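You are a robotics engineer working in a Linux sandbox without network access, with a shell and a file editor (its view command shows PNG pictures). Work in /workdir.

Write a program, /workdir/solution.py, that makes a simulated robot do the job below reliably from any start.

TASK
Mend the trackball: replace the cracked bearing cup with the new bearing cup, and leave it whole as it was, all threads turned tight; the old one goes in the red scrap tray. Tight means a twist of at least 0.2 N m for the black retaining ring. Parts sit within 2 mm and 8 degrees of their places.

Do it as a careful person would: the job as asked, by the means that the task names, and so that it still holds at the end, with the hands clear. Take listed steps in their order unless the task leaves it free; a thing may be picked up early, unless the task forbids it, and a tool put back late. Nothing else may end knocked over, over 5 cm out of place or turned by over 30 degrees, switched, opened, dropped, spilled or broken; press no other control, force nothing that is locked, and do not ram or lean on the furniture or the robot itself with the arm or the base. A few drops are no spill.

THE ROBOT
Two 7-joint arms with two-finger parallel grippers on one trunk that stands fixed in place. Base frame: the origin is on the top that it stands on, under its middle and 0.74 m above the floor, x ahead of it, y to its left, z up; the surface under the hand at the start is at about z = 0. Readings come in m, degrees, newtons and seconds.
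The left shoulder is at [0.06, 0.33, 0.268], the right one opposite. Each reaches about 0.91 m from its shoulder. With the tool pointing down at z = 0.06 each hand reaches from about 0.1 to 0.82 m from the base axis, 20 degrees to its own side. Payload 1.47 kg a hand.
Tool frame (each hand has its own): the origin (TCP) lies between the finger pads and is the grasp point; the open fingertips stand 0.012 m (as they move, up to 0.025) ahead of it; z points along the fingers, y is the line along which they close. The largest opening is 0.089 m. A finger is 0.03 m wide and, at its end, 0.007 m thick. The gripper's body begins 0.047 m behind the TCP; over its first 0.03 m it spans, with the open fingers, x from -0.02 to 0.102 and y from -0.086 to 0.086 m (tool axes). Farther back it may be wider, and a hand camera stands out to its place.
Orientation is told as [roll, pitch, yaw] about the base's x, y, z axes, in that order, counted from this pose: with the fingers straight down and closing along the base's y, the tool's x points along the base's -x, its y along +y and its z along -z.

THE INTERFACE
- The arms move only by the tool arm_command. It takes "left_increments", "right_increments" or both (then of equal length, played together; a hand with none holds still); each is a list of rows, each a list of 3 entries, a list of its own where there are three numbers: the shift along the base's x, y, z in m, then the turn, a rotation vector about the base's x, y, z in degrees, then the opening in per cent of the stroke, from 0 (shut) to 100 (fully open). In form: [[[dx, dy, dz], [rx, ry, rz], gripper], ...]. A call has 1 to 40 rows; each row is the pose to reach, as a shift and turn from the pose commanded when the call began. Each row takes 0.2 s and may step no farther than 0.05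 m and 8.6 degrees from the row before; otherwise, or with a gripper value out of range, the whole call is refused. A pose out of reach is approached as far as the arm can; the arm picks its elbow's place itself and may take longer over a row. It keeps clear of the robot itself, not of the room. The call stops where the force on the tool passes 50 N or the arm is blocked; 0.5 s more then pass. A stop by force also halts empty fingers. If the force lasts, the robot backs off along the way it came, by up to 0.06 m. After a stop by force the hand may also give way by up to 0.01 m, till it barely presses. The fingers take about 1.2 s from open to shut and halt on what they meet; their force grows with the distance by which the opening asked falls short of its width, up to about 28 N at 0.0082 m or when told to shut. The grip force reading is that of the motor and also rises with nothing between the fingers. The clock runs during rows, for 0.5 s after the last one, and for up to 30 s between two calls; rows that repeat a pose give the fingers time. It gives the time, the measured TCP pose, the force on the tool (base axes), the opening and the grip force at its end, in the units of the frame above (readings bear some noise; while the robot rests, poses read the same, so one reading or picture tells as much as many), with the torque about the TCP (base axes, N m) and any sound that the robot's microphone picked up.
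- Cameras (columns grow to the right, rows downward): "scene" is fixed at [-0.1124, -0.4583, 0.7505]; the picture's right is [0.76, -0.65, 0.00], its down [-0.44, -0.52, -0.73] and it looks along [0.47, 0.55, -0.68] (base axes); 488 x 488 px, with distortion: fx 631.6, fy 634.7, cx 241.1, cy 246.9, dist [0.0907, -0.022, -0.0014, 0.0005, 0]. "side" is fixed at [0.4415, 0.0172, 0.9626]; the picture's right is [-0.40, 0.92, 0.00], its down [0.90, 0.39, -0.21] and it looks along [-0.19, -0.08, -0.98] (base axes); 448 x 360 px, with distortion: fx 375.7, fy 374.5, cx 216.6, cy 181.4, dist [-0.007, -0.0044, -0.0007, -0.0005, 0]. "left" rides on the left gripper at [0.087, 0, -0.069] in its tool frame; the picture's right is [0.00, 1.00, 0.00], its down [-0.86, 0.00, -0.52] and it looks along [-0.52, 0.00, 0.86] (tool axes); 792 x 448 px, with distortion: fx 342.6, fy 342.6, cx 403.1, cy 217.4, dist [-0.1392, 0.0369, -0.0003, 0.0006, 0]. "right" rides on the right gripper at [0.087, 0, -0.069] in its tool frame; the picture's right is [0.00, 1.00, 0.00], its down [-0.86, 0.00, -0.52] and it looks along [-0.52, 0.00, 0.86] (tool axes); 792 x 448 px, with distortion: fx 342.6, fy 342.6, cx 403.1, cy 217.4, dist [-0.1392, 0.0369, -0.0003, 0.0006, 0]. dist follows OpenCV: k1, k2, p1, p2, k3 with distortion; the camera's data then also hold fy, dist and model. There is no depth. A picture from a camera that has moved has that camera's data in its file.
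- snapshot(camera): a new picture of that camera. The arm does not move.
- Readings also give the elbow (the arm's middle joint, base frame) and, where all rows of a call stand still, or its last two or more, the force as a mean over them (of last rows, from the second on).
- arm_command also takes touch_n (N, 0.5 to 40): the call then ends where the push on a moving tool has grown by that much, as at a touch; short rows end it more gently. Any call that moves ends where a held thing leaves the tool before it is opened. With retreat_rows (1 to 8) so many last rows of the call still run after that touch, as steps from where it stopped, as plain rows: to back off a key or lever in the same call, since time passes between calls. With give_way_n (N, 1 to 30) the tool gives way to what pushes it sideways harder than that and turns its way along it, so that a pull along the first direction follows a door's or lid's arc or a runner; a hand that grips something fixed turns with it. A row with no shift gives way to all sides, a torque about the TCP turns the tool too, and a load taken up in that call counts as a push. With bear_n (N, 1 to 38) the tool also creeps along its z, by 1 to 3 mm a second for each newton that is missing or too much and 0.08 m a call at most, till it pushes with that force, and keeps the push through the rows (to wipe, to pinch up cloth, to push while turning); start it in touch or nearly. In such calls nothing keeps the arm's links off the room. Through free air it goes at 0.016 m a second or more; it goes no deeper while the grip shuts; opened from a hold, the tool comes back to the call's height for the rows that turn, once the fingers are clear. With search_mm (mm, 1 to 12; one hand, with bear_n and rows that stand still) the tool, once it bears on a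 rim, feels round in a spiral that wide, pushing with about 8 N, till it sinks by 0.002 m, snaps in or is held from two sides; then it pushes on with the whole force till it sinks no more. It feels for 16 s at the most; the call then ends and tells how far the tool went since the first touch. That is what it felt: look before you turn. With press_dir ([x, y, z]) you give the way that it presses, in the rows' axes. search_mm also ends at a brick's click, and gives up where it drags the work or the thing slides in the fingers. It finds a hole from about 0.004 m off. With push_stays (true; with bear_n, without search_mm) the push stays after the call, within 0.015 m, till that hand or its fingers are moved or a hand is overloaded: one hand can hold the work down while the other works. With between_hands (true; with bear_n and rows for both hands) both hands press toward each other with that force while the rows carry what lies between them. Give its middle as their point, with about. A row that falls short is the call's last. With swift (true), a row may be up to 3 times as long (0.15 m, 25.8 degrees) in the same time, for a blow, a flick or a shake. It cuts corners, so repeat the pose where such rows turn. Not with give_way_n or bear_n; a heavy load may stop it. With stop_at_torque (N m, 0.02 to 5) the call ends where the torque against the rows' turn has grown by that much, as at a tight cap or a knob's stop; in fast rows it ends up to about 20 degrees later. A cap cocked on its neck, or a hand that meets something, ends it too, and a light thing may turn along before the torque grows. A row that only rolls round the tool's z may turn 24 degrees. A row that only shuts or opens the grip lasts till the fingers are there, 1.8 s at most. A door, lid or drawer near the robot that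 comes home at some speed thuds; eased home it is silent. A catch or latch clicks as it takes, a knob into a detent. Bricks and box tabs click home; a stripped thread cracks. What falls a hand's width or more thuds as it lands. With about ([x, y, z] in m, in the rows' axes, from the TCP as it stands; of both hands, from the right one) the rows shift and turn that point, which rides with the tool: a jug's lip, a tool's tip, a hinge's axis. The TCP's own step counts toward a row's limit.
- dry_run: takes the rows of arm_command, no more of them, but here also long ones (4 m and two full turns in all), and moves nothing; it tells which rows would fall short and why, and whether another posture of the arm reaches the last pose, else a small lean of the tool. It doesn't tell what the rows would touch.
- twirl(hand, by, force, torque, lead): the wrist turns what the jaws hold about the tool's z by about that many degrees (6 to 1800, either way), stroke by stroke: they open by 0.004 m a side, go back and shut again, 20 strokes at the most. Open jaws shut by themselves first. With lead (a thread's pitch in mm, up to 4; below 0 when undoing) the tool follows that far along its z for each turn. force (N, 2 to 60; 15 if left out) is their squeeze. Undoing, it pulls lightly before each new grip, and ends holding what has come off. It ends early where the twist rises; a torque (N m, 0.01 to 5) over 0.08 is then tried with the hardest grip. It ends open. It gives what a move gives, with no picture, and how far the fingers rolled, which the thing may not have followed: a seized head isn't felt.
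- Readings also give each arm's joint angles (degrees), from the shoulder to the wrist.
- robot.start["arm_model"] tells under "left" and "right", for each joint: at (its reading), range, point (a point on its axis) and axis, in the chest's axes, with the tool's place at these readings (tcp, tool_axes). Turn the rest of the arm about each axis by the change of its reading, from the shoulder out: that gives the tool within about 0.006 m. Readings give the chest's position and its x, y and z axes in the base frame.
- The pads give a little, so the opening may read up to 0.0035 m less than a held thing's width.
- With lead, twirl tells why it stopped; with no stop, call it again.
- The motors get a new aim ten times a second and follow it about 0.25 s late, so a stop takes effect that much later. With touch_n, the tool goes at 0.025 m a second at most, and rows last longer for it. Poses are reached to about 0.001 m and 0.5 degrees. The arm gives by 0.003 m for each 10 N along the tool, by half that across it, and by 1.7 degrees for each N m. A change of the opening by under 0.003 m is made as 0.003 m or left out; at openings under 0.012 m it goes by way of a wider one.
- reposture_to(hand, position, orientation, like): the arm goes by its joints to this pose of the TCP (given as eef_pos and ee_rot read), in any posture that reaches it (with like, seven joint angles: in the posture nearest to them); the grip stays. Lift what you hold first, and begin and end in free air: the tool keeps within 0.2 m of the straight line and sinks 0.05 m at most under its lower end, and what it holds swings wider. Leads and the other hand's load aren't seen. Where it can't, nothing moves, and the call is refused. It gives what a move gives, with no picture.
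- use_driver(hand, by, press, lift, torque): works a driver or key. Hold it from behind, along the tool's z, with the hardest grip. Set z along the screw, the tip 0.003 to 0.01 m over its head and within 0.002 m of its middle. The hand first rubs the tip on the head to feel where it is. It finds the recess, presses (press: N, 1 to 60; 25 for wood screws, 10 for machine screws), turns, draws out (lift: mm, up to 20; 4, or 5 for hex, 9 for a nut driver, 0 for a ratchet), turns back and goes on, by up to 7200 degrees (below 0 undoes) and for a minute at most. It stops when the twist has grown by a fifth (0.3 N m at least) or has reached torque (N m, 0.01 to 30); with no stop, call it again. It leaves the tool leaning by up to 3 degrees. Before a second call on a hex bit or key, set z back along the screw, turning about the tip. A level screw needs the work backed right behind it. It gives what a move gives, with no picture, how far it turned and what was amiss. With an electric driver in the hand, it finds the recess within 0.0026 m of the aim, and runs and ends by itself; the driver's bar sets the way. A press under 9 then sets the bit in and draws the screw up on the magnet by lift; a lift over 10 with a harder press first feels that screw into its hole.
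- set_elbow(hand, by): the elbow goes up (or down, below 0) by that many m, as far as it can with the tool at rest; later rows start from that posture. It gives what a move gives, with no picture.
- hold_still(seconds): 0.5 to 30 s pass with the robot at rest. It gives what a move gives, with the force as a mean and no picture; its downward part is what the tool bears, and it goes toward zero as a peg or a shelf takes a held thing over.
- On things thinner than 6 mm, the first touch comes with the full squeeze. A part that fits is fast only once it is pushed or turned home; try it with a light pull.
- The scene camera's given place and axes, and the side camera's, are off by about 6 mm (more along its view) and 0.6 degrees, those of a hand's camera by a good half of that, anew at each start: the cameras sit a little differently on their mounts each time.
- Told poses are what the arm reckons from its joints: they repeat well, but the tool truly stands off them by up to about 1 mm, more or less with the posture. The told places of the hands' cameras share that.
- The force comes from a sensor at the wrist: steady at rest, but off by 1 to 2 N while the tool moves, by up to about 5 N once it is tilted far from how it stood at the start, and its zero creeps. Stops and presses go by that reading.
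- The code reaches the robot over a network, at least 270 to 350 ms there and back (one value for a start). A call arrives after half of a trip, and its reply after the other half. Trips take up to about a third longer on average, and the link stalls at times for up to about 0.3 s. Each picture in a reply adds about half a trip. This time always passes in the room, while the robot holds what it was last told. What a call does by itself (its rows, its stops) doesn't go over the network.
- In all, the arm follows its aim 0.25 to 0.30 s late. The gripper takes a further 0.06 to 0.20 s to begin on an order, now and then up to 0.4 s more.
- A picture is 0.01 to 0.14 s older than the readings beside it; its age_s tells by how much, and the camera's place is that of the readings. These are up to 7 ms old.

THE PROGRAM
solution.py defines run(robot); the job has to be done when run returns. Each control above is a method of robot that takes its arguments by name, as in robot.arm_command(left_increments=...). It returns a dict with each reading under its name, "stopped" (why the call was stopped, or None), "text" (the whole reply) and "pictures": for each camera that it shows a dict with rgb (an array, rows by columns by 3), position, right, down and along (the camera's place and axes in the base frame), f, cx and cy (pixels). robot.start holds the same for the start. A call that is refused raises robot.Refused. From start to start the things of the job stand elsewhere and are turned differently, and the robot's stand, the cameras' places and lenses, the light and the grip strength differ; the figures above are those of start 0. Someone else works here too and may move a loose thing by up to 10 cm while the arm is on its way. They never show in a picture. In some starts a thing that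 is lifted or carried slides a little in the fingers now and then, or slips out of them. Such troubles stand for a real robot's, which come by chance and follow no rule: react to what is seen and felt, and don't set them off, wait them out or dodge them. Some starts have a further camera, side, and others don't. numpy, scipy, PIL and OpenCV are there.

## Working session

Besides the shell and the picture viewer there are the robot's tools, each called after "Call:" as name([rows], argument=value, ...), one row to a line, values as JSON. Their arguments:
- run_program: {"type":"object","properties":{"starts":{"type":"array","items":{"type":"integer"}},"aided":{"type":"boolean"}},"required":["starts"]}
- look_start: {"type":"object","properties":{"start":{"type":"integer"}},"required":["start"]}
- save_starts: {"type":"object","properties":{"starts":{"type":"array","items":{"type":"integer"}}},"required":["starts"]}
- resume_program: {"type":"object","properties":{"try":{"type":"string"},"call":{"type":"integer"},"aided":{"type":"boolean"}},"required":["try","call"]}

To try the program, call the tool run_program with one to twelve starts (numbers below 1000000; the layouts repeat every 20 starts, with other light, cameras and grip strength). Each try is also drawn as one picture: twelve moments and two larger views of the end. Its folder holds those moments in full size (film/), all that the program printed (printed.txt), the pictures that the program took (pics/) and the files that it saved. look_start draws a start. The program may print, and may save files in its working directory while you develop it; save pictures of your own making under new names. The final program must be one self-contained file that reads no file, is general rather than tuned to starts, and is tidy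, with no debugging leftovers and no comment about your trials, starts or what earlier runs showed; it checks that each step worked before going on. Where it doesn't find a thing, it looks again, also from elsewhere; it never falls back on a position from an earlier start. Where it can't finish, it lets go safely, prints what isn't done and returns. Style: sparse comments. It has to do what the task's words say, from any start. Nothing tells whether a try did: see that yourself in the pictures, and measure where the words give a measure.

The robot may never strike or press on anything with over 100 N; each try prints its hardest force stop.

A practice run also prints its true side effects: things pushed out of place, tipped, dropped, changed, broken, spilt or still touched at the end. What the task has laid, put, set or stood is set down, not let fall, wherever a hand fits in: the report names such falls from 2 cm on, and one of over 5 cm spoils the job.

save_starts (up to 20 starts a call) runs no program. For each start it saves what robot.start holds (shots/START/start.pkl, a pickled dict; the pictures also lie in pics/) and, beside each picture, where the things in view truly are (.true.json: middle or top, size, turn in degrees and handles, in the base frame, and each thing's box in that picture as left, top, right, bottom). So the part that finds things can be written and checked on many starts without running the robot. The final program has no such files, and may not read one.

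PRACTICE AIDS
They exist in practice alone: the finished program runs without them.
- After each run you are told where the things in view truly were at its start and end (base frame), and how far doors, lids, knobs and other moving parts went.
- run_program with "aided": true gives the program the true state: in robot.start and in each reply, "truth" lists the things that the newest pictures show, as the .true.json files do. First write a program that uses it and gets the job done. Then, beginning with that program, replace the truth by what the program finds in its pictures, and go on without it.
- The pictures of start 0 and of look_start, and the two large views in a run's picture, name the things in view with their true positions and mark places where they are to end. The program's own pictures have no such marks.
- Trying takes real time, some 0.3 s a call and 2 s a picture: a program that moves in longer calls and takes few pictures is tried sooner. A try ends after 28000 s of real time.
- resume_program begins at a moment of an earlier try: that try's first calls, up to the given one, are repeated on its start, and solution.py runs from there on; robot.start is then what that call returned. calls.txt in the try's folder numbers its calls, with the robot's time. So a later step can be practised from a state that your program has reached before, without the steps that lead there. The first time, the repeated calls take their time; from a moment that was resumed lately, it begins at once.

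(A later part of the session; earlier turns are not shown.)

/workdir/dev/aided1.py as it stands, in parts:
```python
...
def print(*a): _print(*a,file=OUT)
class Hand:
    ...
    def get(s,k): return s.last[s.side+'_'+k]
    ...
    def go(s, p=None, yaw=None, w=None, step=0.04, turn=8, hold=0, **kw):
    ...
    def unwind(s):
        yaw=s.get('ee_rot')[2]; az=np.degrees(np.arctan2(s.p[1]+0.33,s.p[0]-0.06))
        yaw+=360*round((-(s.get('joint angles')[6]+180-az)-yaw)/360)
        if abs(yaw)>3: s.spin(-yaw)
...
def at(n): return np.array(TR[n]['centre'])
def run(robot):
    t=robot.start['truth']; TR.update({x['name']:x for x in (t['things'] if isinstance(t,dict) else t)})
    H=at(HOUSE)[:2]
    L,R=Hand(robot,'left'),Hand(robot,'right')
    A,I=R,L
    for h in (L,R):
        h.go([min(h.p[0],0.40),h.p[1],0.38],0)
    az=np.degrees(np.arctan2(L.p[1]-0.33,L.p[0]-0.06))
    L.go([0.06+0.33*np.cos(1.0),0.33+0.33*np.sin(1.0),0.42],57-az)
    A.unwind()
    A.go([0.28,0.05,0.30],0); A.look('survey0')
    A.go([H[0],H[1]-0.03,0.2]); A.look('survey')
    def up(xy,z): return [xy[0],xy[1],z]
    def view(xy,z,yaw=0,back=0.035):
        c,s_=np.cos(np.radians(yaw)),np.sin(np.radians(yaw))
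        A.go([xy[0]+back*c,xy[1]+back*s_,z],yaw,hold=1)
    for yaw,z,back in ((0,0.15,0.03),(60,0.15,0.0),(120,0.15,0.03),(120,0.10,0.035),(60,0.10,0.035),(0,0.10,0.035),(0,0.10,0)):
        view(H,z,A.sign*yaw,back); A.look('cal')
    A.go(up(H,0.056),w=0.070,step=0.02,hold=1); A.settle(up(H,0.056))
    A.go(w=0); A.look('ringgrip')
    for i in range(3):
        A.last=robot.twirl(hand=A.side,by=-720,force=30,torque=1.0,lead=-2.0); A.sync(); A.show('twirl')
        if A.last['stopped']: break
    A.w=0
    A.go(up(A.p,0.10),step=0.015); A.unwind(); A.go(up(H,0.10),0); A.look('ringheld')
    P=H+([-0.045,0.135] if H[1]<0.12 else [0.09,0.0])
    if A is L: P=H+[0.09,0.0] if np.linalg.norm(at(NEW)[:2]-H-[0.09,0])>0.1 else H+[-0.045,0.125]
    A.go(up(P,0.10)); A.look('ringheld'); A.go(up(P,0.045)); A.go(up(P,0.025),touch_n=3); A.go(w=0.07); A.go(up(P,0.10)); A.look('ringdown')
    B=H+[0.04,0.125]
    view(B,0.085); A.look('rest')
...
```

```bash
cd /workdir && for s in 7 10 12; do echo == $s; tail -n 25 runs/012_start$s/out.txt | cut -c1-260; done
```

```text
== 7
LOOK k32_newabove {'new beari': ([0.314, -0.121, 0.021], 137.0, 0), 'red ball': ([0.285, 0.125, 0.029], -90.0, 0), 'black ret': ([0.201, 0.135, 0.023], 90.0, 0), 'cracked b': ([0.2, -0.205, 0.025], -90.0, 0)}
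go t 163.6 err [-0.8, -0.4, -0.2] p [0.3132, -0.1214, 0.0483] r [-0.1, 0.1, 0.2] F [0.1, 0.0, 0.0] w 0.0532 gf 0.0 J [121, -52, -87, 151, -68, 58, -92] []
go t 164.8 err [-0.6, 0.0, -0.5] p [0.3142, -0.1206, 0.0482] r [-0.1, 0.0, 0.2] F [0.0, 0.1, 0.0] w 0.0532 gf 0.0 J [121, -52, -87, 151, -67, 58, -92] []
go t 166.0 err [-0.5, 0.4, -0.8] p [0.3141, -0.1206, 0.0482] r [-0.1, 0.0, 0.2] F [0.0, -0.1, 0.1] w 0.0532 gf 0.0 J [121, -52, -87, 151, -67, 58, -92] []
LOOK k33_newaround {'new beari': ([0.314, -0.121, 0.021], 137.0, 0), 'red ball': ([0.285, 0.125, 0.029], -90.0, 0), 'black ret': ([0.201, 0.135, 0.023], 90.0, 0), 'cracked b': ([0.2, -0.205, 0.025], -90.0, 0)}
go t 168.2 err [-0.1, -0.3, -0.7] p [0.3145, -0.1213, 0.0483] r [-0.1, 0.1, 0.2] F [0.2, 0.0, 0.6] w 0.0408 gf 27.8 J [121, -52, -87, 151, -67, 58, -93] []
LOOK k34_newgrip {'new beari': ([0.314, -0.121, 0.021], 137.0, 0), 'red ball': ([0.285, 0.125, 0.029], -90.0, 0), 'black ret': ([0.201, 0.135, 0.023], 90.0, 0), 'cracked b': ([0.2, -0.205, 0.025], -90.0, 0)}
go t 170.4 err [-0.1, -0.5, -0.1] p [0.3139, -0.1215, 0.0999] r [0.0, 0.0, 0.2] F [0.3, 0.3, -0.3] w 0.0408 gf 27.5 J [115, -54, -75, 150, -59, 66, -96] []
LOOK k35_newheld {'new beari': ([0.313, -0.122, 0.072], 137.0, 0), 'red ball': ([0.285, 0.125, 0.029], -90.0, 0), 'black ret': ([0.201, 0.135, 0.023], 90.0, 0), 'cracked b': ([0.2, -0.205, 0.025], -90.0, 0)}
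go t 172.6 err [0.0, 0.9, -0.2] p [0.245, 0.0009, 0.0998] r [-0.1, 0.0, 0.1] F [-0.1, 0.3, 0.0] w 0.0408 gf 27.6 J [146, -44, -83, 141, -53, 59, -79] []
go t 174.1 err [-0.3, -0.5, -0.1] p [0.2447, -0.0005, 0.0799] r [-0.1, 0.0, 0.2] F [0.3, 0.3, -0.3] w 0.0408 gf 27.5 J [148, -43, -87, 142, -56, 56, -78] []
go t 175.3 err [0.1, -0.4, -0.2] p [0.2454, 0.0001, 0.0799] r [-0.1, 0.0, 0.2] F [0.0, 0.2, 0.0] w 0.0408 gf 28.1 J [148, -43, -87, 142, -56, 56, -78] []
go t 176.5 err [0.5, -0.3, -0.3] p [0.2454, 0.0001, 0.0799] r [-0.1, 0.0, 0.2] F [0.1, 0.1, 0.0] w 0.0408 gf 27.8 J [148, -43, -87, 142, -56, 56, -78] []
LOOK k36_newinover {'new beari': ([0.245, 0.0, 0.052], 137.0, 0), 'red ball': ([0.285, 0.125, 0.029], -90.0, 0), 'black ret': ([0.201, 0.135, 0.023], 90.0, 0)}
go t 179.0 err [0.0, 0.1, -0.0] p [0.245, 0.0002, 0.0621] r [-0.1, 0.0, 0.2] F [0.4, 0.1, 1.0] w 0.0408 gf 28.1 J [151, -43, -92, 142, -58, 53, -77] ['stopped in row 1 (right hand): the force on the tool changed by as much as was asked; the commanded pose now 
go t 180.8 err [0.1, 0.2, -0.0] p [0.2451, 0.0003, 0.0621] r [-0.2, 0.0, 0.2] F [-0.1, -1.9, 6.1] w 0.0408 gf 28.1 J [151, -43, -92, 142, -58, 53, -77] []
LOOK k37_newinseated {'new beari': ([0.245, 0.001, 0.034], 137.0, 0), 'red ball': ([0.285, 0.125, 0.029], -90.0, 0), 'black ret': ([0.201, 0.135, 0.023], 90.0, 0)}
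go t 183.2 err [-0.1, 0.0, 0.0] p [0.245, 0.0003, 0.0621] r [-0.1, 0.0, 0.2] F [0.0, 0.2, 0.4] w 0.0499 gf 0.1 J [151, -43, -92, 142, -58, 53, -77] []
go t 184.4 err [-0.1, -1.0, -2.2] p [0.2449, -0.001, 0.1078] r [0.0, 0.0, 0.2] F [0.2, 0.6, -0.1] w 0.0499 gf 0.0 J [144, -43, -81, 141, -52, 60, -80] []
LOOK k38_newindone {'new beari': ([0.245, 0.0, 0.035], 137.0, 0), 'red ball': ([0.285, 0.125, 0.029], -90.0, 0), 'black ret': ([0.201, 0.135, 0.023], 90.0, 0), 'cracked b': ([0.2, -0.205, 0.025], -90.0, 0)}
go t 186.2 err [0.4, -0.6, -2.8] p [0.2804, -0.0006, 0.0972] r [0.1, -0.2, 0.0] F [0.6, 0.3, 0.0] w 0.0499 gf 0.1 J [146, -43, -86, 138, -54, 58, -84] []
LOOK k39_newinview {'new beari': ([0.245, 0.0, 0.035], 137.0, 0), 'red ball': ([0.285, 0.125, 0.029], -90.0, 0), 'black ret': ([0.201, 0.135, 0.023], 90.0, 0)}
go t 188.8 err [0.1, 0.2, -2.6] p [0.3201, 0.1252, 0.0864] r [0.2, 0.1, -0.3] F [-0.5, -0.1, 0.0] w 0.0499 gf 0.0 J [175, -70, -93, 109, -72, 80, -77] []
LOOK k40_ball2view {'new beari': ([0.245, 0.0, 0.035], 137.0, 0), 'red ball': ([0.285, 0.125, 0.029], -90.0, 0), 'black ret': ([0.201, 0.135, 0.023], 90.0, 0)}
go t 190.9 err [23.3, -1.1, 3.9] p [0.3083, 0.1239, 0.0829] r [0.2, 0.0, -0.2] F [0.3, -0.1, -0.5] w 0.0439 gf 0.0 J [175, -76, -89, 110, -77, 85, -74] ['right hand out of reach, approached as far as the arm can: row 1 (row 1: joint 1 at its end (1 is at the s
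== 10
go t 1.4 err [-0.6, 0.0, -0.1] p [0.3994, 0.4691, 0.3799] r [0.1, -0.1, 0.0] F [0.3, 0.1, 0.1] w 0.0889 gf 0.1 J [-42, -21, 15, 112, 5, 88, 152] []
go t 3.2 err [-0.5, 0.0, 0.6] p [0.3995, 0.0118, 0.3806] r [0.0, -0.1, 0.0] F [0.1, -0.1, 0.3] w 0.0889 gf 0.2 J [21, 1, 23, 89, 0, 88, -134] []
go t 5.3 err [-0.9, 0.6, 0.3] p [0.2374, 0.6083, 0.4203] r [-0.3, -0.1, 34.7] F [0.3, 0.1, 0.1] w 0.0889 gf 0.0 J [-56, -25, 0, 109, 0, 95, 157] []
go t 7.0 err [0.2, -0.2, 0.0] p [0.2802, 0.0498, 0.3] r [-0.1, 0.0, -0.1] F [0.0, 0.1, 0.0] w 0.0889 gf 0.1 J [27, -9, 29, 113, 4, 74, -123] []
LOOK k00_survey0 {'new beari': ([0.321, -0.019, 0.021], -53.0, 0), 'red ball': ([0.245, 0.2, 0.049], -90.0, 0), 'black ret': ([0.245, 0.2, 0.043], -90.0, 0)}
go t 9.4 err [0.5, 0.5, 0.0] p [0.2455, 0.1705, 0.2] r [-0.1, 0.0, 0.0] F [-0.3, -0.2, 0.0] w 0.0889 gf 0.0 J [37, 16, 36, 104, -10, 62, -102] []
LOOK k01_survey {'new beari': ([0.321, -0.019, 0.021], -53.0, 0), 'red ball': ([0.245, 0.2, 0.049], -90.0, 0), 'black ret': ([0.245, 0.2, 0.043], -90.0, 0), 'cracked b': ([0.245, 0.2, 0.035], -90.0, 0)}
go t 11.4 err [0.1, -0.3, -0.2] p [0.2751, 0.1997, 0.1498] r [0.0, 0.1, 0.0] F [0.1, 0.3, -0.4] w 0.0889 gf 0.2 J [39, 27, 33, 98, -17, 59, -101] []
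LOOK k02_cal {'new beari': ([0.321, -0.019, 0.021], -53.0, 0), 'red ball': ([0.245, 0.2, 0.049], -90.0, 0), 'black ret': ([0.245, 0.2, 0.043], -90.0, 0), 'cracked b': ([0.245, 0.2, 0.035], -90.0, 0)}
go t 13.6 err [16.5, -0.4, -0.3] p [0.2615, 0.1996, 0.1497] r [0.0, 0.0, -26.2] F [0.1, -0.3, 0.1] w 0.0889 gf 0.1 J [43, 25, 29, 100, -14, 58, -75] ['right hand out of reach, approached as far as the arm can: row 4 (row 4: the arm would meet the other arm; sh
== 12
go t 9.3 err [-0.1, 0.0, -0.1] p [0.2449, 0.07, 0.1999] r [-0.1, 0.0, 0.0] F [0.1, 0.1, -0.1] w 0.0887 gf 0.0 J [45, -3, 19, 125, 1, 57, -116] []
LOOK k01_survey {'new beari': ([0.357, 0.034, 0.021], 155.0, 0), 'red ball': ([0.245, 0.1, 0.049], -90.0, 0), 'black ret': ([0.245, 0.1, 0.043], -90.0, 0), 'cracked b': ([0.245, 0.1, 0.035], -90.0, 0)}
go t 11.3 err [0.1, -0.1, 0.2] p [0.2751, 0.0999, 0.1502] r [0.0, 0.0, 0.0] F [0.7, 0.1, 0.1] w 0.0887 gf 0.1 J [44, 7, 19, 121, -3, 51, -114] []
LOOK k02_cal {'new beari': ([0.357, 0.034, 0.021], 155.0, 0), 'red ball': ([0.245, 0.1, 0.049], -90.0, 0), 'black ret': ([0.245, 0.1, 0.043], -90.0, 0), 'cracked b': ([0.245, 0.1, 0.035], -90.0, 0)}
go t 14.5 err [0.3, -0.1, -0.6] p [0.2453, 0.0999, 0.1494] r [0.1, 0.0, -60.0] F [0.2, 0.2, -0.1] w 0.0887 gf 0.2 J [48, 5, 18, 124, -2, 50, -51] []
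LOOK k03_cal {'new beari': ([0.357, 0.034, 0.021], 155.0, 0), 'red ball': ([0.245, 0.1, 0.049], -90.0, 0), 'black ret': ([0.245, 0.1, 0.043], -90.0, 0), 'cracked b': ([0.245, 0.1, 0.035], -90.0, 0)}
go t 17.7 err [-0.3, 0.1, 0.2] p [0.2297, 0.0741, 0.1502] r [0.1, 0.0, -120.0] F [-0.3, -0.2, -0.3] w 0.0887 gf 0.0 J [49, 0, 17, 130, 0, 49, 7] []
LOOK k04_cal {'new beari': ([0.357, 0.034, 0.021], 155.0, 0), 'red ball': ([0.245, 0.1, 0.049], -90.0, 0), 'black ret': ([0.245, 0.1, 0.043], -90.0, 0), 'cracked b': ([0.245, 0.1, 0.035], -90.0, 0)}
go t 19.7 err [-0.1, 0.3, -0.2] p [0.2274, 0.07, 0.0998] r [0.1, 0.0, -119.9] F [0.4, 0.2, 0.1] w 0.0887 gf 0.0 J [49, 4, 17, 134, -2, 40, 9] []
LOOK k05_cal {'new beari': ([0.357, 0.034, 0.021], 155.0, 0), 'red ball': ([0.245, 0.1, 0.049], -90.0, 0), 'black ret': ([0.245, 0.1, 0.043], -90.0, 0), 'cracked b': ([0.245, 0.1, 0.035], -90.0, 0)}
go t 22.9 err [0.2, 0.0, -0.2] p [0.2627, 0.0697, 0.0998] r [0.1, 0.0, -60.0] F [0.2, -0.1, -0.1] w 0.0887 gf 0.2 J [42, 7, 20, 131, -3, 41, -54] []
LOOK k06_cal {'new beari': ([0.357, 0.034, 0.021], 155.0, 0), 'red ball': ([0.245, 0.1, 0.049], -90.0, 0), 'black ret': ([0.245, 0.1, 0.043], -90.0, 0), 'cracked b': ([0.245, 0.1, 0.035], -90.0, 0)}
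go t 26.2 err [0.3, 0.1, -0.5] p [0.2803, 0.1001, 0.0995] r [0.0, 0.1, 0.0] F [-0.1, 0.1, -0.3] w 0.0887 gf 0.0 J [41, 13, 22, 123, -7, 43, -111] []
LOOK k07_cal {'new beari': ([0.357, 0.034, 0.021], 155.0, 0), 'red ball': ([0.245, 0.1, 0.049], -90.0, 0), 'black ret': ([0.245, 0.1, 0.043], -90.0, 0), 'cracked b': ([0.245, 0.1, 0.035], -90.0, 0)}
go t 28.1 err [0.0, 0.3, -0.2] p [0.245, 0.1003, 0.0998] r [0.0, 0.0, 0.0] F [0.4, 0.2, 0.2] w 0.0887 gf 0.2 J [43, 11, 23, 127, -6, 42, -108] []
LOOK k08_cal {'new beari': ([0.357, 0.034, 0.021], 155.0, 0), 'red ball': ([0.245, 0.1, 0.049], -90.0, 0), 'black ret': ([0.245, 0.1, 0.043], -90.0, 0), 'cracked b': ([0.245, 0.1, 0.035], -90.0, 0)}
go t 30.2 err [0.1, -0.1, -0.2] p [0.2451, 0.0999, 0.0558] r [0.0, 0.0, 0.0] F [0.1, 0.0, -0.2] w 0.07 gf 0.0 J [44, 17, 22, 128, -10, 36, -105] []
go t 32.3 err [0.1, 0.3, 0.0] p [0.2451, 0.1003, 0.056] r [0.1, 0.0, 0.0] F [0.1, 0.2, 0.2] w 0.0585 gf 25.6 J [44, 17, 22, 128, -10, 36, -105] []
LOOK k09_ringgrip {'new beari': ([0.357, 0.034, 0.021], 155.0, 0), 'red ball': ([0.245, 0.1, 0.049], -90.0, 0), 'black ret': ([0.245, 0.1, 0.043], -90.0, 0)}
twirl t 79.1 err [0.0, 0.0, 0.0] p [0.2446, 0.1003, 0.0659] r [-0.5, 0.0, 80.4] F [-0.5, 0.0, -0.6] w 0.0585 gf 26.4 J [15, 23, 52, 127, -29, 41, -172] ['fingers rolled: -620.0', 'strokes: 4', 'stopped: it has come off its thread and is still held']
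go t 80.5 err [-0.2, 0.1, -0.1] p [0.2444, 0.1004, 0.0999] r [-0.5, 0.0, 80.4] F [0.2, 0.0, -0.6] w 0.0585 gf 26.0 J [6, 21, 62, 126, -27, 46, -173] []
spin t 82.4 err [0.0, 0.0, 0.4] p [0.2446, 0.1003, 0.1004] r [-0.5, 0.2, 0.0] F [-0.3, -0.2, 0.0] w 0.0585 gf 26.0 J [19, 15, 48, 126, -16, 45, -101] []
go t 83.5 err [-0.1, -0.1, 0.2] p [0.2449, 0.0999, 0.1002] r [-0.2, -0.1, 0.1] F [-0.2, 0.1, 0.0] w 0.0585 gf 25.8 J [19, 15, 48, 126, -16, 44, -101] []
LOOK k10_ringheld {'new beari': ([0.357, 0.034, 0.021], 155.0, 0), 'red ball': ([0.245, 0.1, 0.049], -89.0, 0), 'black ret': ([0.245, 0.1, 0.087], 90.0, 0), 'cracked b': ([0.245, 0.1, 0.035], -89.0, 0)}
go t 85.8 err [3.3, -10.8, 0.0] p [0.2033, 0.2242, 0.1] r [-0.2, -0.1, 0.1] F [-0.4, -0.1, -0.3] w 0.0585 gf 25.9 J [40, 35, 42, 100, -28, 55, -86] ['right hand out of reach, approached as far as the arm can: row 4 (row 4: the arm would meet the other arm; sho
```

```bash
cd /workdir && cat dev/mont.py && ls runs/012_start17 | head -100 && python3 - <<'E'
import pickle,json,glob
for s in range(20):
    f=glob.glob(f'shots/{s}/pics/*scene*.true.json')[0]
    t=json.load(open(f)); t=t['things'] if isinstance(t,dict) else t
    T={x['name']:x for x in t}
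    print(s,{k[:10]:[round(v,3) for v in (T[k].get('centre') or T[k].get('top'))] for k in T if k in('trackball housing','new bearing cup','red scrap tray')}, [k for k in T if k not in ('trackball housing','new bearing cup','red scrap tray','red ball','black retaining ring','cracked bearing cup')])
E
```

```text
import sys,cv2,numpy as np
# usage: mont.py out cols scale files...
out,cols,sc=sys.argv[1],int(sys.argv[2]),float(sys.argv[3])
ims=[]
for f in sys.argv[4:]:
    im=cv2.imread(f); im=cv2.resize(im,None,fx=sc,fy=sc,interpolation=cv2.INTER_CUBIC if sc>1 else cv2.INTER_AREA)
    cv2.putText(im,'/'.join(f.split('/')[-3::2])[-30:],(5,18),0,0.5,(0,255,255),1); ims.append(im)
h=max(i.shape[0] for i in ims); w=max(i.shape[1] for i in ims)
ims=[cv2.copyMakeBorder(i,0,h-i.shape[0],0,w-i.shape[1],0) for i in ims]
while len(ims)%cols: ims.append(np.zeros_like(ims[0]))
cv2.imwrite(out,np.vstack([np.hstack(ims[i:i+cols]) for i in range(0,len(ims),cols)]))
calls.txt
film
film.png
k00_survey0.png
k01_survey.png
k02_cal.png
k03_cal.png
k04_cal.png
k05_cal.png
k06_cal.png
k07_cal.png
k08_cal.png
k09_ringgrip.png
k10_ringheld.png
k11_ringheld.png
k12_ringdown.png
k13_rest.png
k14_ballview.png
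k15_ballabove.png
k16_ballaround.png
k17_ballgrip.png
k18_ballheld.png
k19_ballrestover.png
k20_ballrestdone.png
k21_tray.png
k22_oldview.png
k23_oldabove.png
k24_oldaround.png
k25_oldgrip.png
k26_oldheld.png
k27_oldtrayover.png
k28_oldtraydone.png
k29_empty.png
k30_survey.png
k31_newview.png
k32_newabove.png
k33_newaround.png
k34_newgrip.png
k35_newheld.png
k36_newinover.png
k37_newinseated.png
k38_newindone.png
k39_newinview.png
k40_ball2view.png
k41_ball2above.png
k42_ball2around.png
k43_ball2grip.png
k44_ball2held.png
k45_ballinover.png
k46_ballindone.png
k47_ringview.png
k48_ringabove.png
k49_ringaround.png
k50_ringgrip.png
k51_ringheld.png
k52_ringonover.png
k53_ringonseated.png
k54_end.png
k55_survey.png
log.json
out.txt
pics
printed.txt
solution.py
0 {'new bearin': [0.399, -0.155, 0.021], 'red scrap ': [0.282, -0.185, 0.019], 'trackball ': [0.295, 0.0, 0.024]} ['scrap tray', 'leaflet', 'blue kit board']
1 {'new bearin': [0.293, -0.099, 0.021], 'red scrap ': [0.2, -0.105, 0.019], 'trackball ': [0.245, 0.1, 0.024]} ['scrap tray', 'leaflet', 'blue kit board']
2 {'new bearin': [0.344, -0.148, 0.021], 'trackball ': [0.295, 0.05, 0.024], 'red scrap ': [0.25, -0.155, 0.019]} ['scrap tray', 'leaflet', 'blue kit board']
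3 {'new bearin': [0.403, -0.05, 0.021], 'red scrap ': [0.25, -0.105, 0.019], 'trackball ': [0.295, 0.1, 0.024]} ['scrap tray', 'leaflet', 'blue kit board']
4 {'new bearin': [0.285, -0.059, 0.021], 'trackball ': [0.245, 0.15, 0.024], 'red scrap ': [0.2, -0.055, 0.019]} ['scrap tray', 'leaflet', 'blue kit board']
5 {'new bearin': [0.302, -0.06, 0.021], 'red scrap ': [0.2, -0.105, 0.019], 'trackball ': [0.245, 0.1, 0.024]} ['scrap tray', 'leaflet', 'blue kit board']
6 {'new bearin': [0.428, -0.028, 0.018], 'red scrap ': [0.269, -0.093, 0.019], 'trackball ': [0.295, 0.05, 0.024]} ['scrap tray', 'leaflet', 'blue kit board']
7 {'new bearin': [0.314, -0.121, 0.021], 'trackball ': [0.245, 0.0, 0.024], 'red scrap ': [0.2, -0.205, 0.019]} ['scrap tray', 'leaflet', 'blue kit board']
8 {'new bearin': [0.308, -0.086, 0.021], 'red scrap ': [0.194, -0.05, 0.019], 'trackball ': [0.245, 0.1, 0.024]} ['scrap tray', 'leaflet', 'blue kit board']
9 {'new bearin': [0.385, -0.058, 0.021], 'trackball ': [0.295, 0.05, 0.024], 'red scrap ': [0.25, -0.082, 0.019]} ['scrap tray', 'leaflet', 'blue kit board']
10 {'new bearin': [0.321, -0.019, 0.021], 'red scrap ': [0.2, -0.005, 0.019], 'trackball ': [0.245, 0.2, 0.024]} ['scrap tray', 'leaflet', 'blue kit board']
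11 {'new bearin': [0.29, -0.025, 0.021], 'trackball ': [0.245, 0.15, 0.024], 'red scrap ': [0.2, -0.055, 0.019]} ['scrap tray', 'leaflet', 'blue kit board']
12 {'new bearin': [0.357, 0.034, 0.021], 'red scrap ': [0.235, -0.1, 0.019], 'trackball ': [0.245, 0.1, 0.024]} ['scrap tray', 'leaflet', 'blue kit board']
13 {'new bearin': [0.408, -0.003, 0.021], 'trackball ': [0.295, 0.05, 0.024], 'red scrap ': [0.237, -0.081, 0.019]} ['scrap tray', 'leaflet', 'blue kit board']
14 {'new bearin': [0.39, 0.106, 0.021], 'red scrap ': [0.25, -0.105, 0.019], 'trackball ': [0.295, 0.1, 0.024]} ['scrap tray', 'leaflet', 'blue kit board']
15 {'new bearin': [0.358, -0.118, 0.021], 'trackball ': [0.295, 0.05, 0.024], 'red scrap ': [0.247, -0.083, 0.019]} ['scrap tray', 'leaflet', 'blue kit board']
16 {'new bearin': [0.353, 0.025, 0.021], 'red scrap ': [0.2, -0.105, 0.019], 'trackball ': [0.245, 0.1, 0.024]} ['scrap tray', 'leaflet', 'blue kit board']
17 {'new bearin': [0.417, -0.129, 0.021], 'trackball ': [0.295, 0.0, 0.024], 'red scrap ': [0.25, -0.205, 0.019]} ['scrap tray', 'leaflet', 'blue kit board']
18 {'new bearin': [0.3, -0.09, 0.021], 'trackball ': [0.245, 0.1, 0.024], 'red scrap ': [0.2, -0.105, 0.019]} ['scrap tray', 'leaflet', 'blue kit board']
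19 {'new bearin': [0.302, 0.08, 0.021], 'red scrap ': [0.209, 0.068, 0.019], 'trackball ': [0.245, 0.2, 0.024]} ['scrap tray', 'leaflet', 'blue kit board']
```

```bash
cd /workdir && python3 dev/mont.py v/a.png 2 1.0 runs/012_start17/k00_survey0.png runs/012_start14/k00_survey0.png runs/012_start9/k00_survey0.png runs/010_start6/k00*.png runs/012_start7/k00_survey0.png runs/012_start10/k00_survey0.png; ls v
```

```text
a.png
all_left.png
all_right.png
all_scene.png
all_side.png
b.png
```

View /workdir/v/a.png

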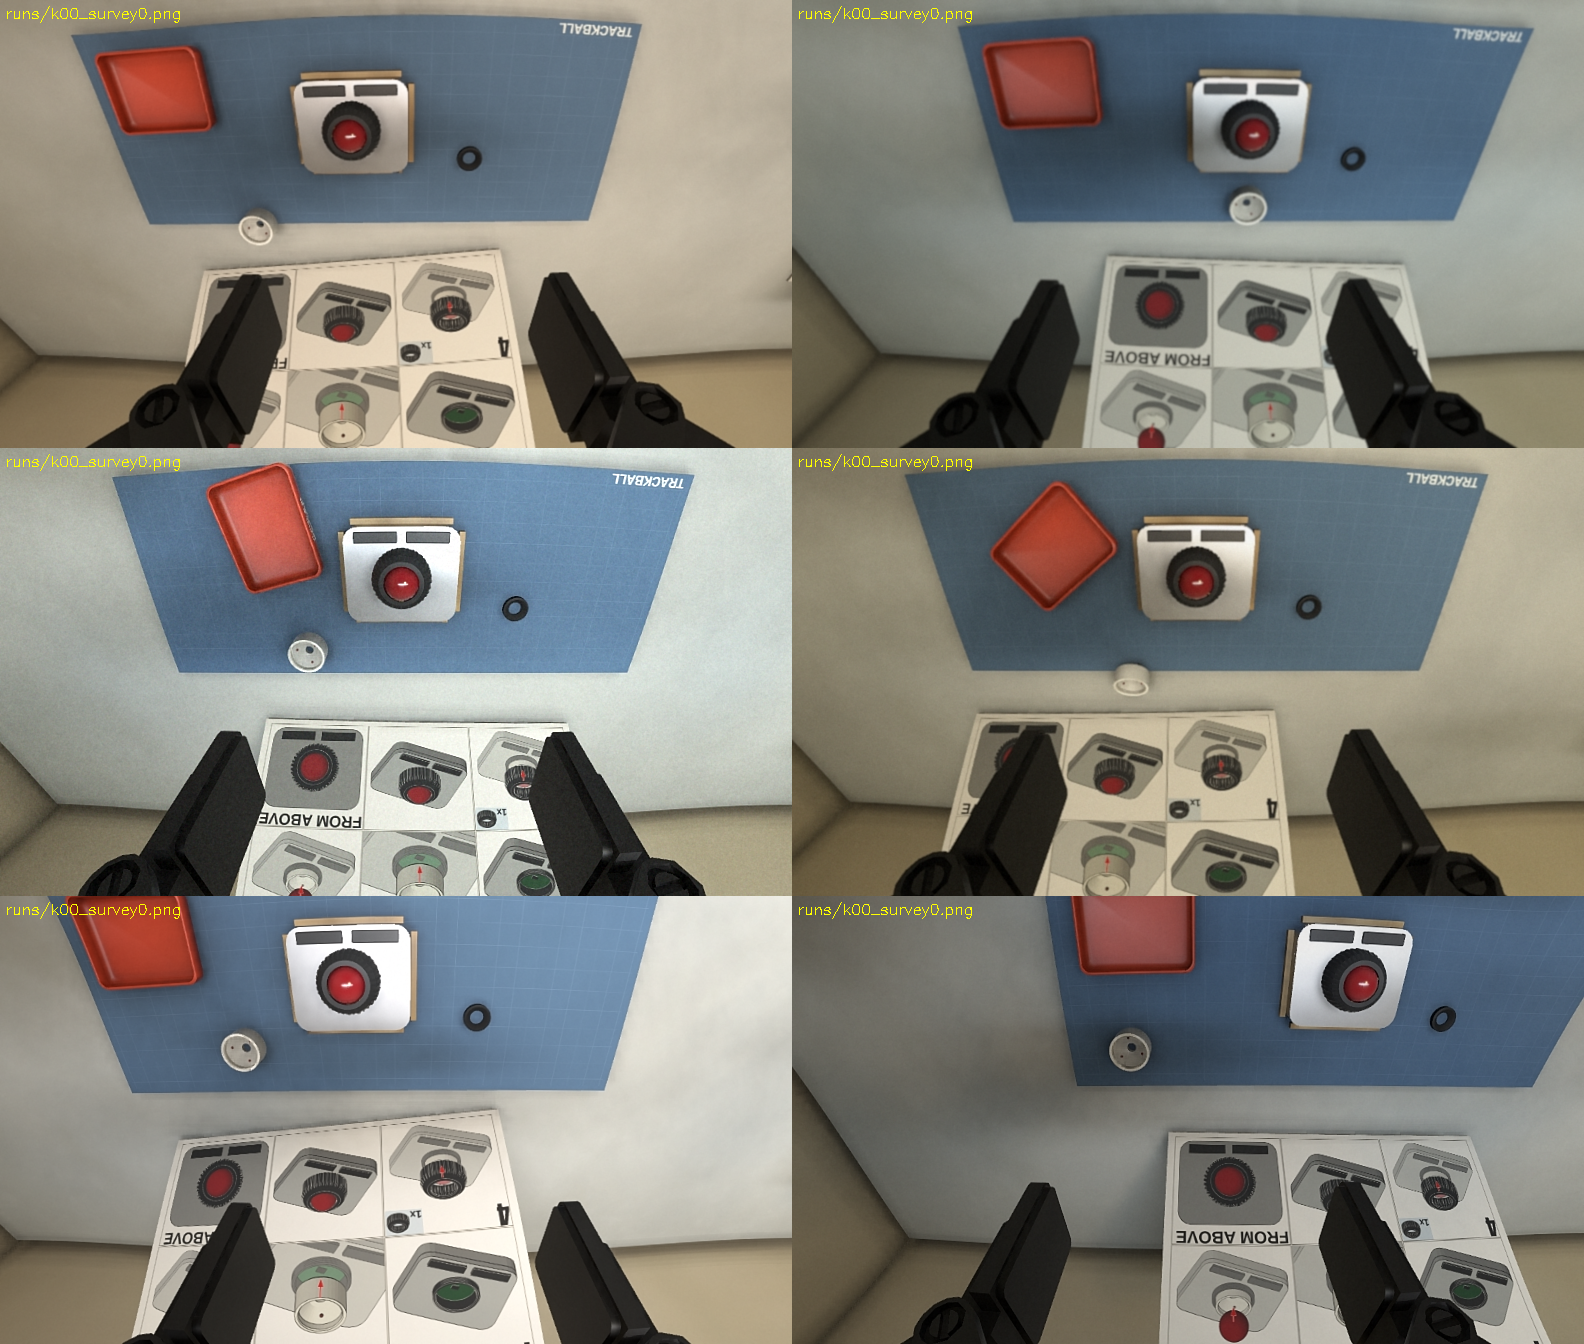

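```bash
cd /workdir && cat > dev/crop.py <<'E'
import sys,cv2,numpy as np
out,cols,sc=sys.argv[1],int(sys.argv[2]),float(sys.argv[3]); x0,y0,x1,y1=map(int,sys.argv[4].split(','))
ims=[]
for f in sys.argv[5:]:
    im=cv2.imread(f)[y0:y1,x0:x1]; im=cv2.resize(im,None,fx=sc,fy=sc,interpolation=cv2.INTER_CUBIC if sc>1 else cv2.INTER_AREA)
    cv2.putText(im,f.replace('runs/','').replace('start','s')[-30:-4],(5,14),0,0.45,(0,255,255),1); ims.append(im)
while len(ims)%cols: ims.append(np.zeros_like(ims[0]))
cv2.imwrite(out,np.vstack([np.hstack(ims[i:i+cols]) for i in range(0,len(ims),cols)]))
E
R=runs/012_start9; python3 dev/crop.py v/a.png 4 1.0 200,50,600,448 $R/k02* $R/k07* $R/k08* $R/k10* $R/k12* $R/k13* $R/k14* $R/k15* $R/k18* $R/k19* $R/k20* $R/k22* 
```

```text
(no output)
```

View /workdir/v/a.png

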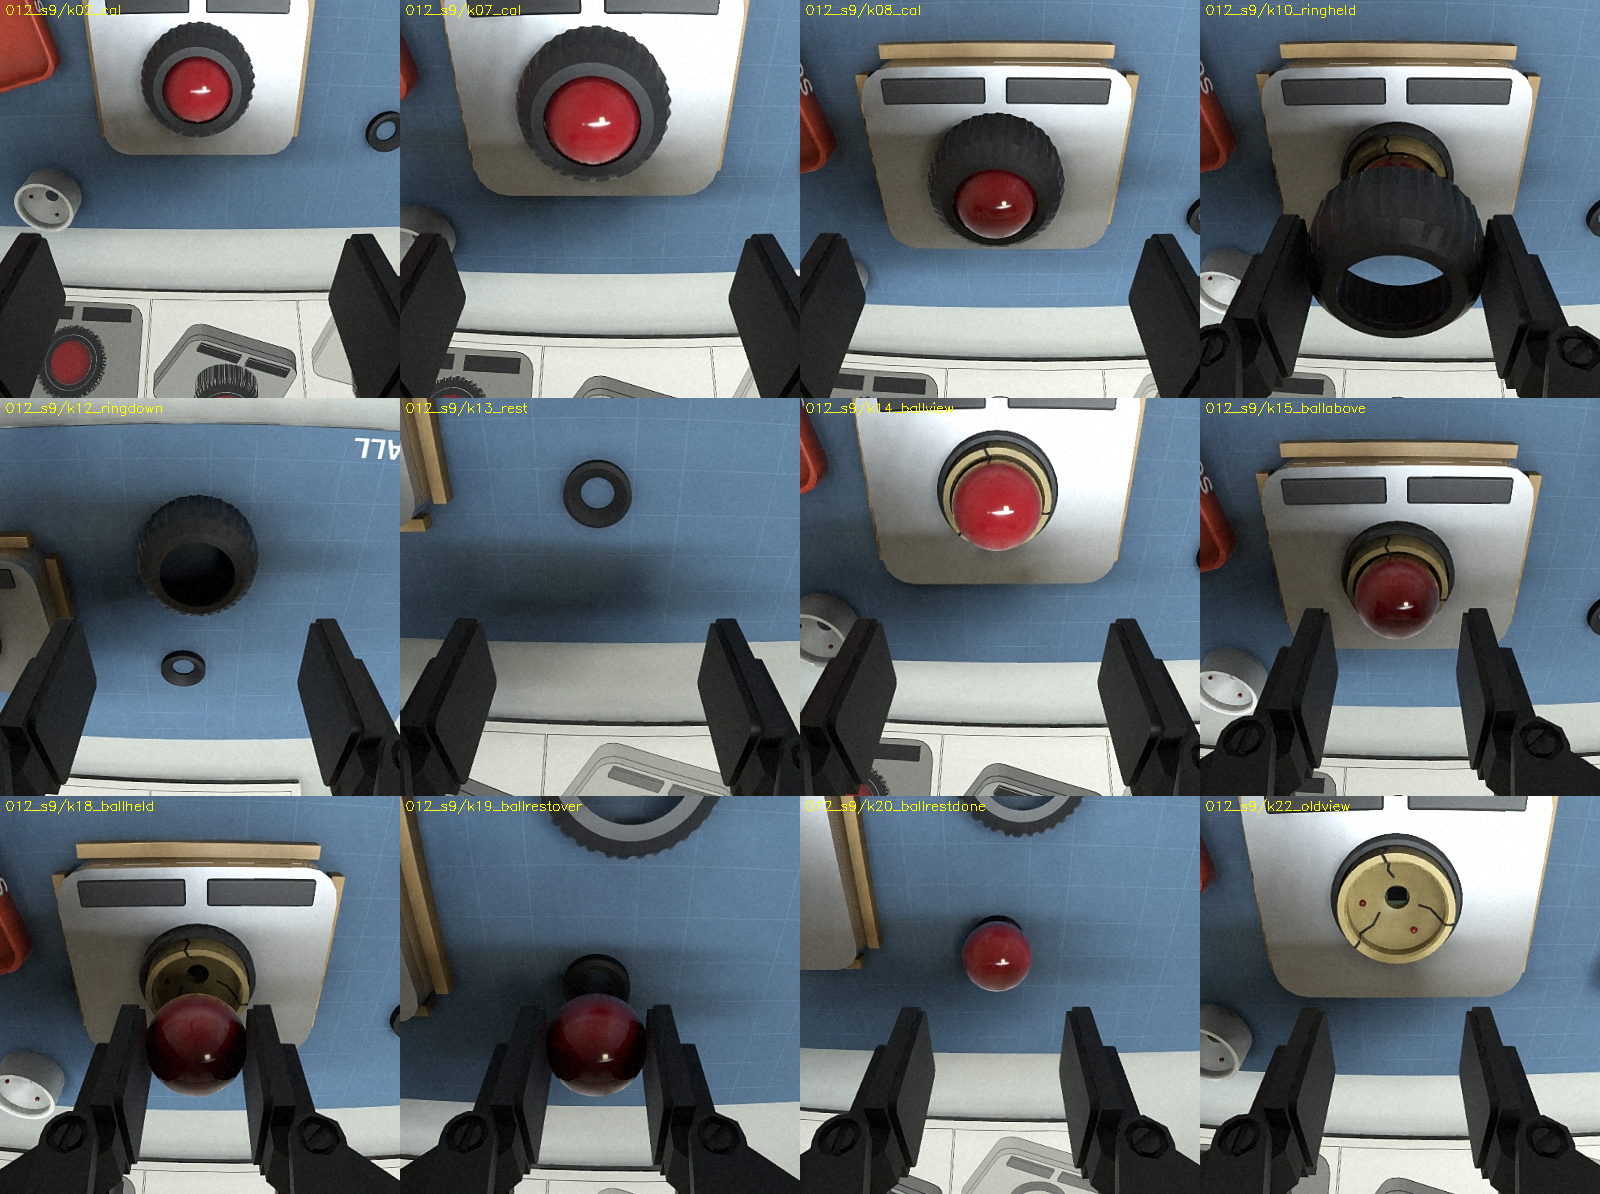

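```bash
cd /workdir && R=runs/012_start17; Q=runs/012_start14; P=runs/010_start6; ls $P | head -80 | tr '\n' ' '; python3 dev/crop.py v/a.png 4 1.0 200,50,600,448 $R/k29* $R/k31* $R/k32* $R/k35* $R/k36* $R/k39* $R/k47* $R/k52* $Q/k31* $Q/k21* $Q/k28* $P/*newview*.png 
```

```text
calls.txt film film.png k00_survey0.png k01_survey.png k02_cal.png k03_cal.png k04_cal.png k05_cal.png k06_cal.png k07_cal.png k08_cal.png k09_ringgrip.png k10_ringheld.png k11_ringheld.png k12_ringdown.png k13_rest.png k14_ballview.png k15_ballabove.png k16_ballaround.png k17_ballgrip.png k18_ballheld.png k19_ballrestover.png k20_ballrestdone.png k21_tray.png k22_oldview.png k23_oldabove.png k24_oldaround.png k25_oldgrip.png k26_oldheld.png k27_oldtrayover.png k28_oldtraydone.png k29_empty.png k30_survey.png k31_newview.png k32_newabove.png k33_newaround.png k34_newgrip.png k35_newheld.png k36_newflatover.png k37_newflatdone.png k38_newview.png k39_newabove.png k40_newaround.png k41_newgrip.png k42_newheld.png k43_newinover.png k44_newinseated.png k45_newindone.png k46_newinview.png k47_ball2view.png k48_ball2above.png k49_ball2around.png k50_ball2grip.png k51_ball2held.png k52_ballinover.png k53_ballindone.png k54_ringview.png k55_ringabove.png k56_ringaround.png k57_ringgrip.png k58_ringheld.png k59_ringonover.png k60_ringonseated.png k61_end.png k62_survey.png log.json pics printed.txt solution.py 
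```

View /workdir/v/a.png

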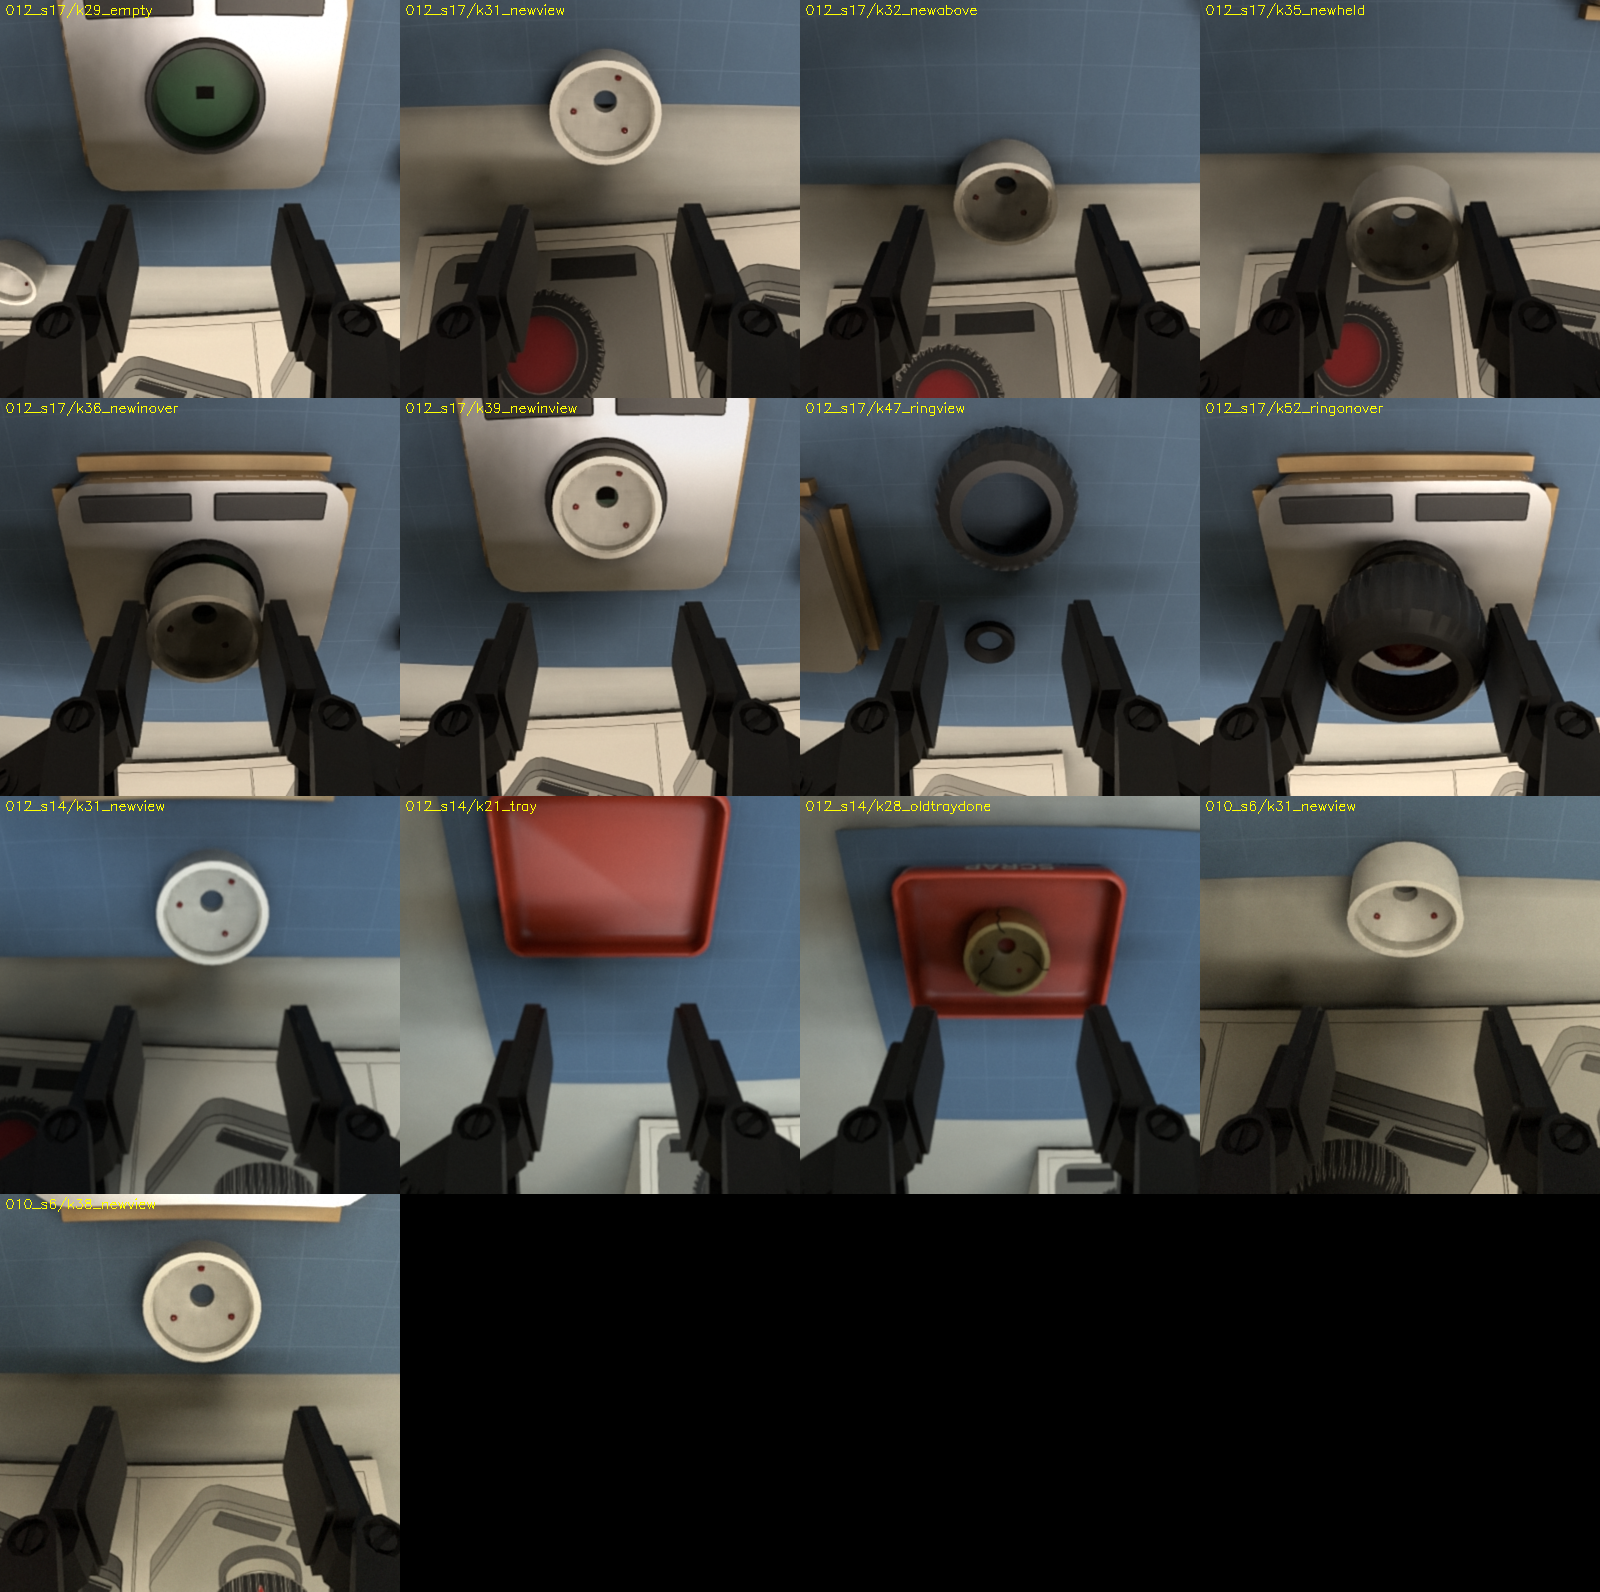

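```bash
cd /workdir && python3 - <<'E'
src=open('dev/aided1.py').read()
head=src[:src.index('def run(robot):')]
body='''
def run(robot):
    L,R=Hand(robot,'left'),Hand(robot,'right')
    for h in (L,R):
        h.go([min(h.p[0],0.40),h.p[1],0.38],0)
    R.unwind()
    R.go([0.30,0.0,0.15],0)
    for park,yaw in (([0.42,0.50,0.40],0),([0.30,0.66,0.40],30),([0.06,0.75,0.40],60),([0.50,0.60,0.45],10)):
        L.last=R.last; L.go(park,yaw); R.last=L.last
        print('PARK',park,L.get('joint angles'),L.get('elbow'))
        for wy in (0,-40,-80):
            print(' yaw',wy)
            for x in (0.17,0.20,0.245,0.285):
                line=''
                for y in (0.15,0.2,0.235,0.27,0.30,0.335):
                    d=np.array([x,y,0.10])-R.p
                    rows=[[(d*k/8).tolist(),[0,0,wy*k/8],100] for k in range(1,9)]+[[(d+[0,0,-0.06]).tolist(),[0,0,wy],100]]
                    t=robot.dry_run(right_increments=rows)['text']
                    line+=' ok ' if 'every row is in reach' in t else (' arm' if 'other arm' in t else ' ---')
                print('  ',x,line)
    print(t)
'''
open('solution.py','w').write(head+body)
E
```

```text
(no output)
```

Call:
run_program(starts=[10])

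```text
start 10: the program ran to its end; ended at 110 s after 295 calls; force stops 0; side effects: none; picture: runs/013_start10/film.png
truly, at the start (base frame, m): new bearing cup middle [0.321, -0.019, 0.021], turned -53.0 degrees; red ball middle [0.245, 0.2, 0.049], turned -90.0 degrees; black retaining ring middle [0.245, 0.2, 0.043], turned -90.0 degrees; scrap tray top [0.2, -0.005, 0.014], turned -90.0 degrees; leaflet middle [0.54, 0.223, 0.133], turned -91.0 degrees; red scrap tray middle [0.2, -0.005, 0.019], turned -90.0 degrees; trackball housing middle [0.245, 0.2, 0.024], turned -90.0 degrees; blue kit board middle [0.255, 0.2, 0.009], turned -90.0 degrees
truly, at the end (base frame, m): new bearing cup middle [0.321, -0.019, 0.021], turned -53.0 degrees; red ball middle [0.245, 0.2, 0.049], turned -90.0 degrees; black retaining ring middle [0.245, 0.2, 0.043], turned -90.0 degrees; scrap tray top [0.2, -0.005, 0.014], turned -90.0 degrees; red scrap tray middle [0.2, -0.005, 0.019], turned -90.0 degrees; trackball housing middle [0.245, 0.2, 0.024], turned -90.0 degrees; blue kit board middle [0.255, 0.2, 0.009], turned -90.0 degrees; leaflet middle [0.54, 0.223, 0.133], turned -91.0 degrees
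```

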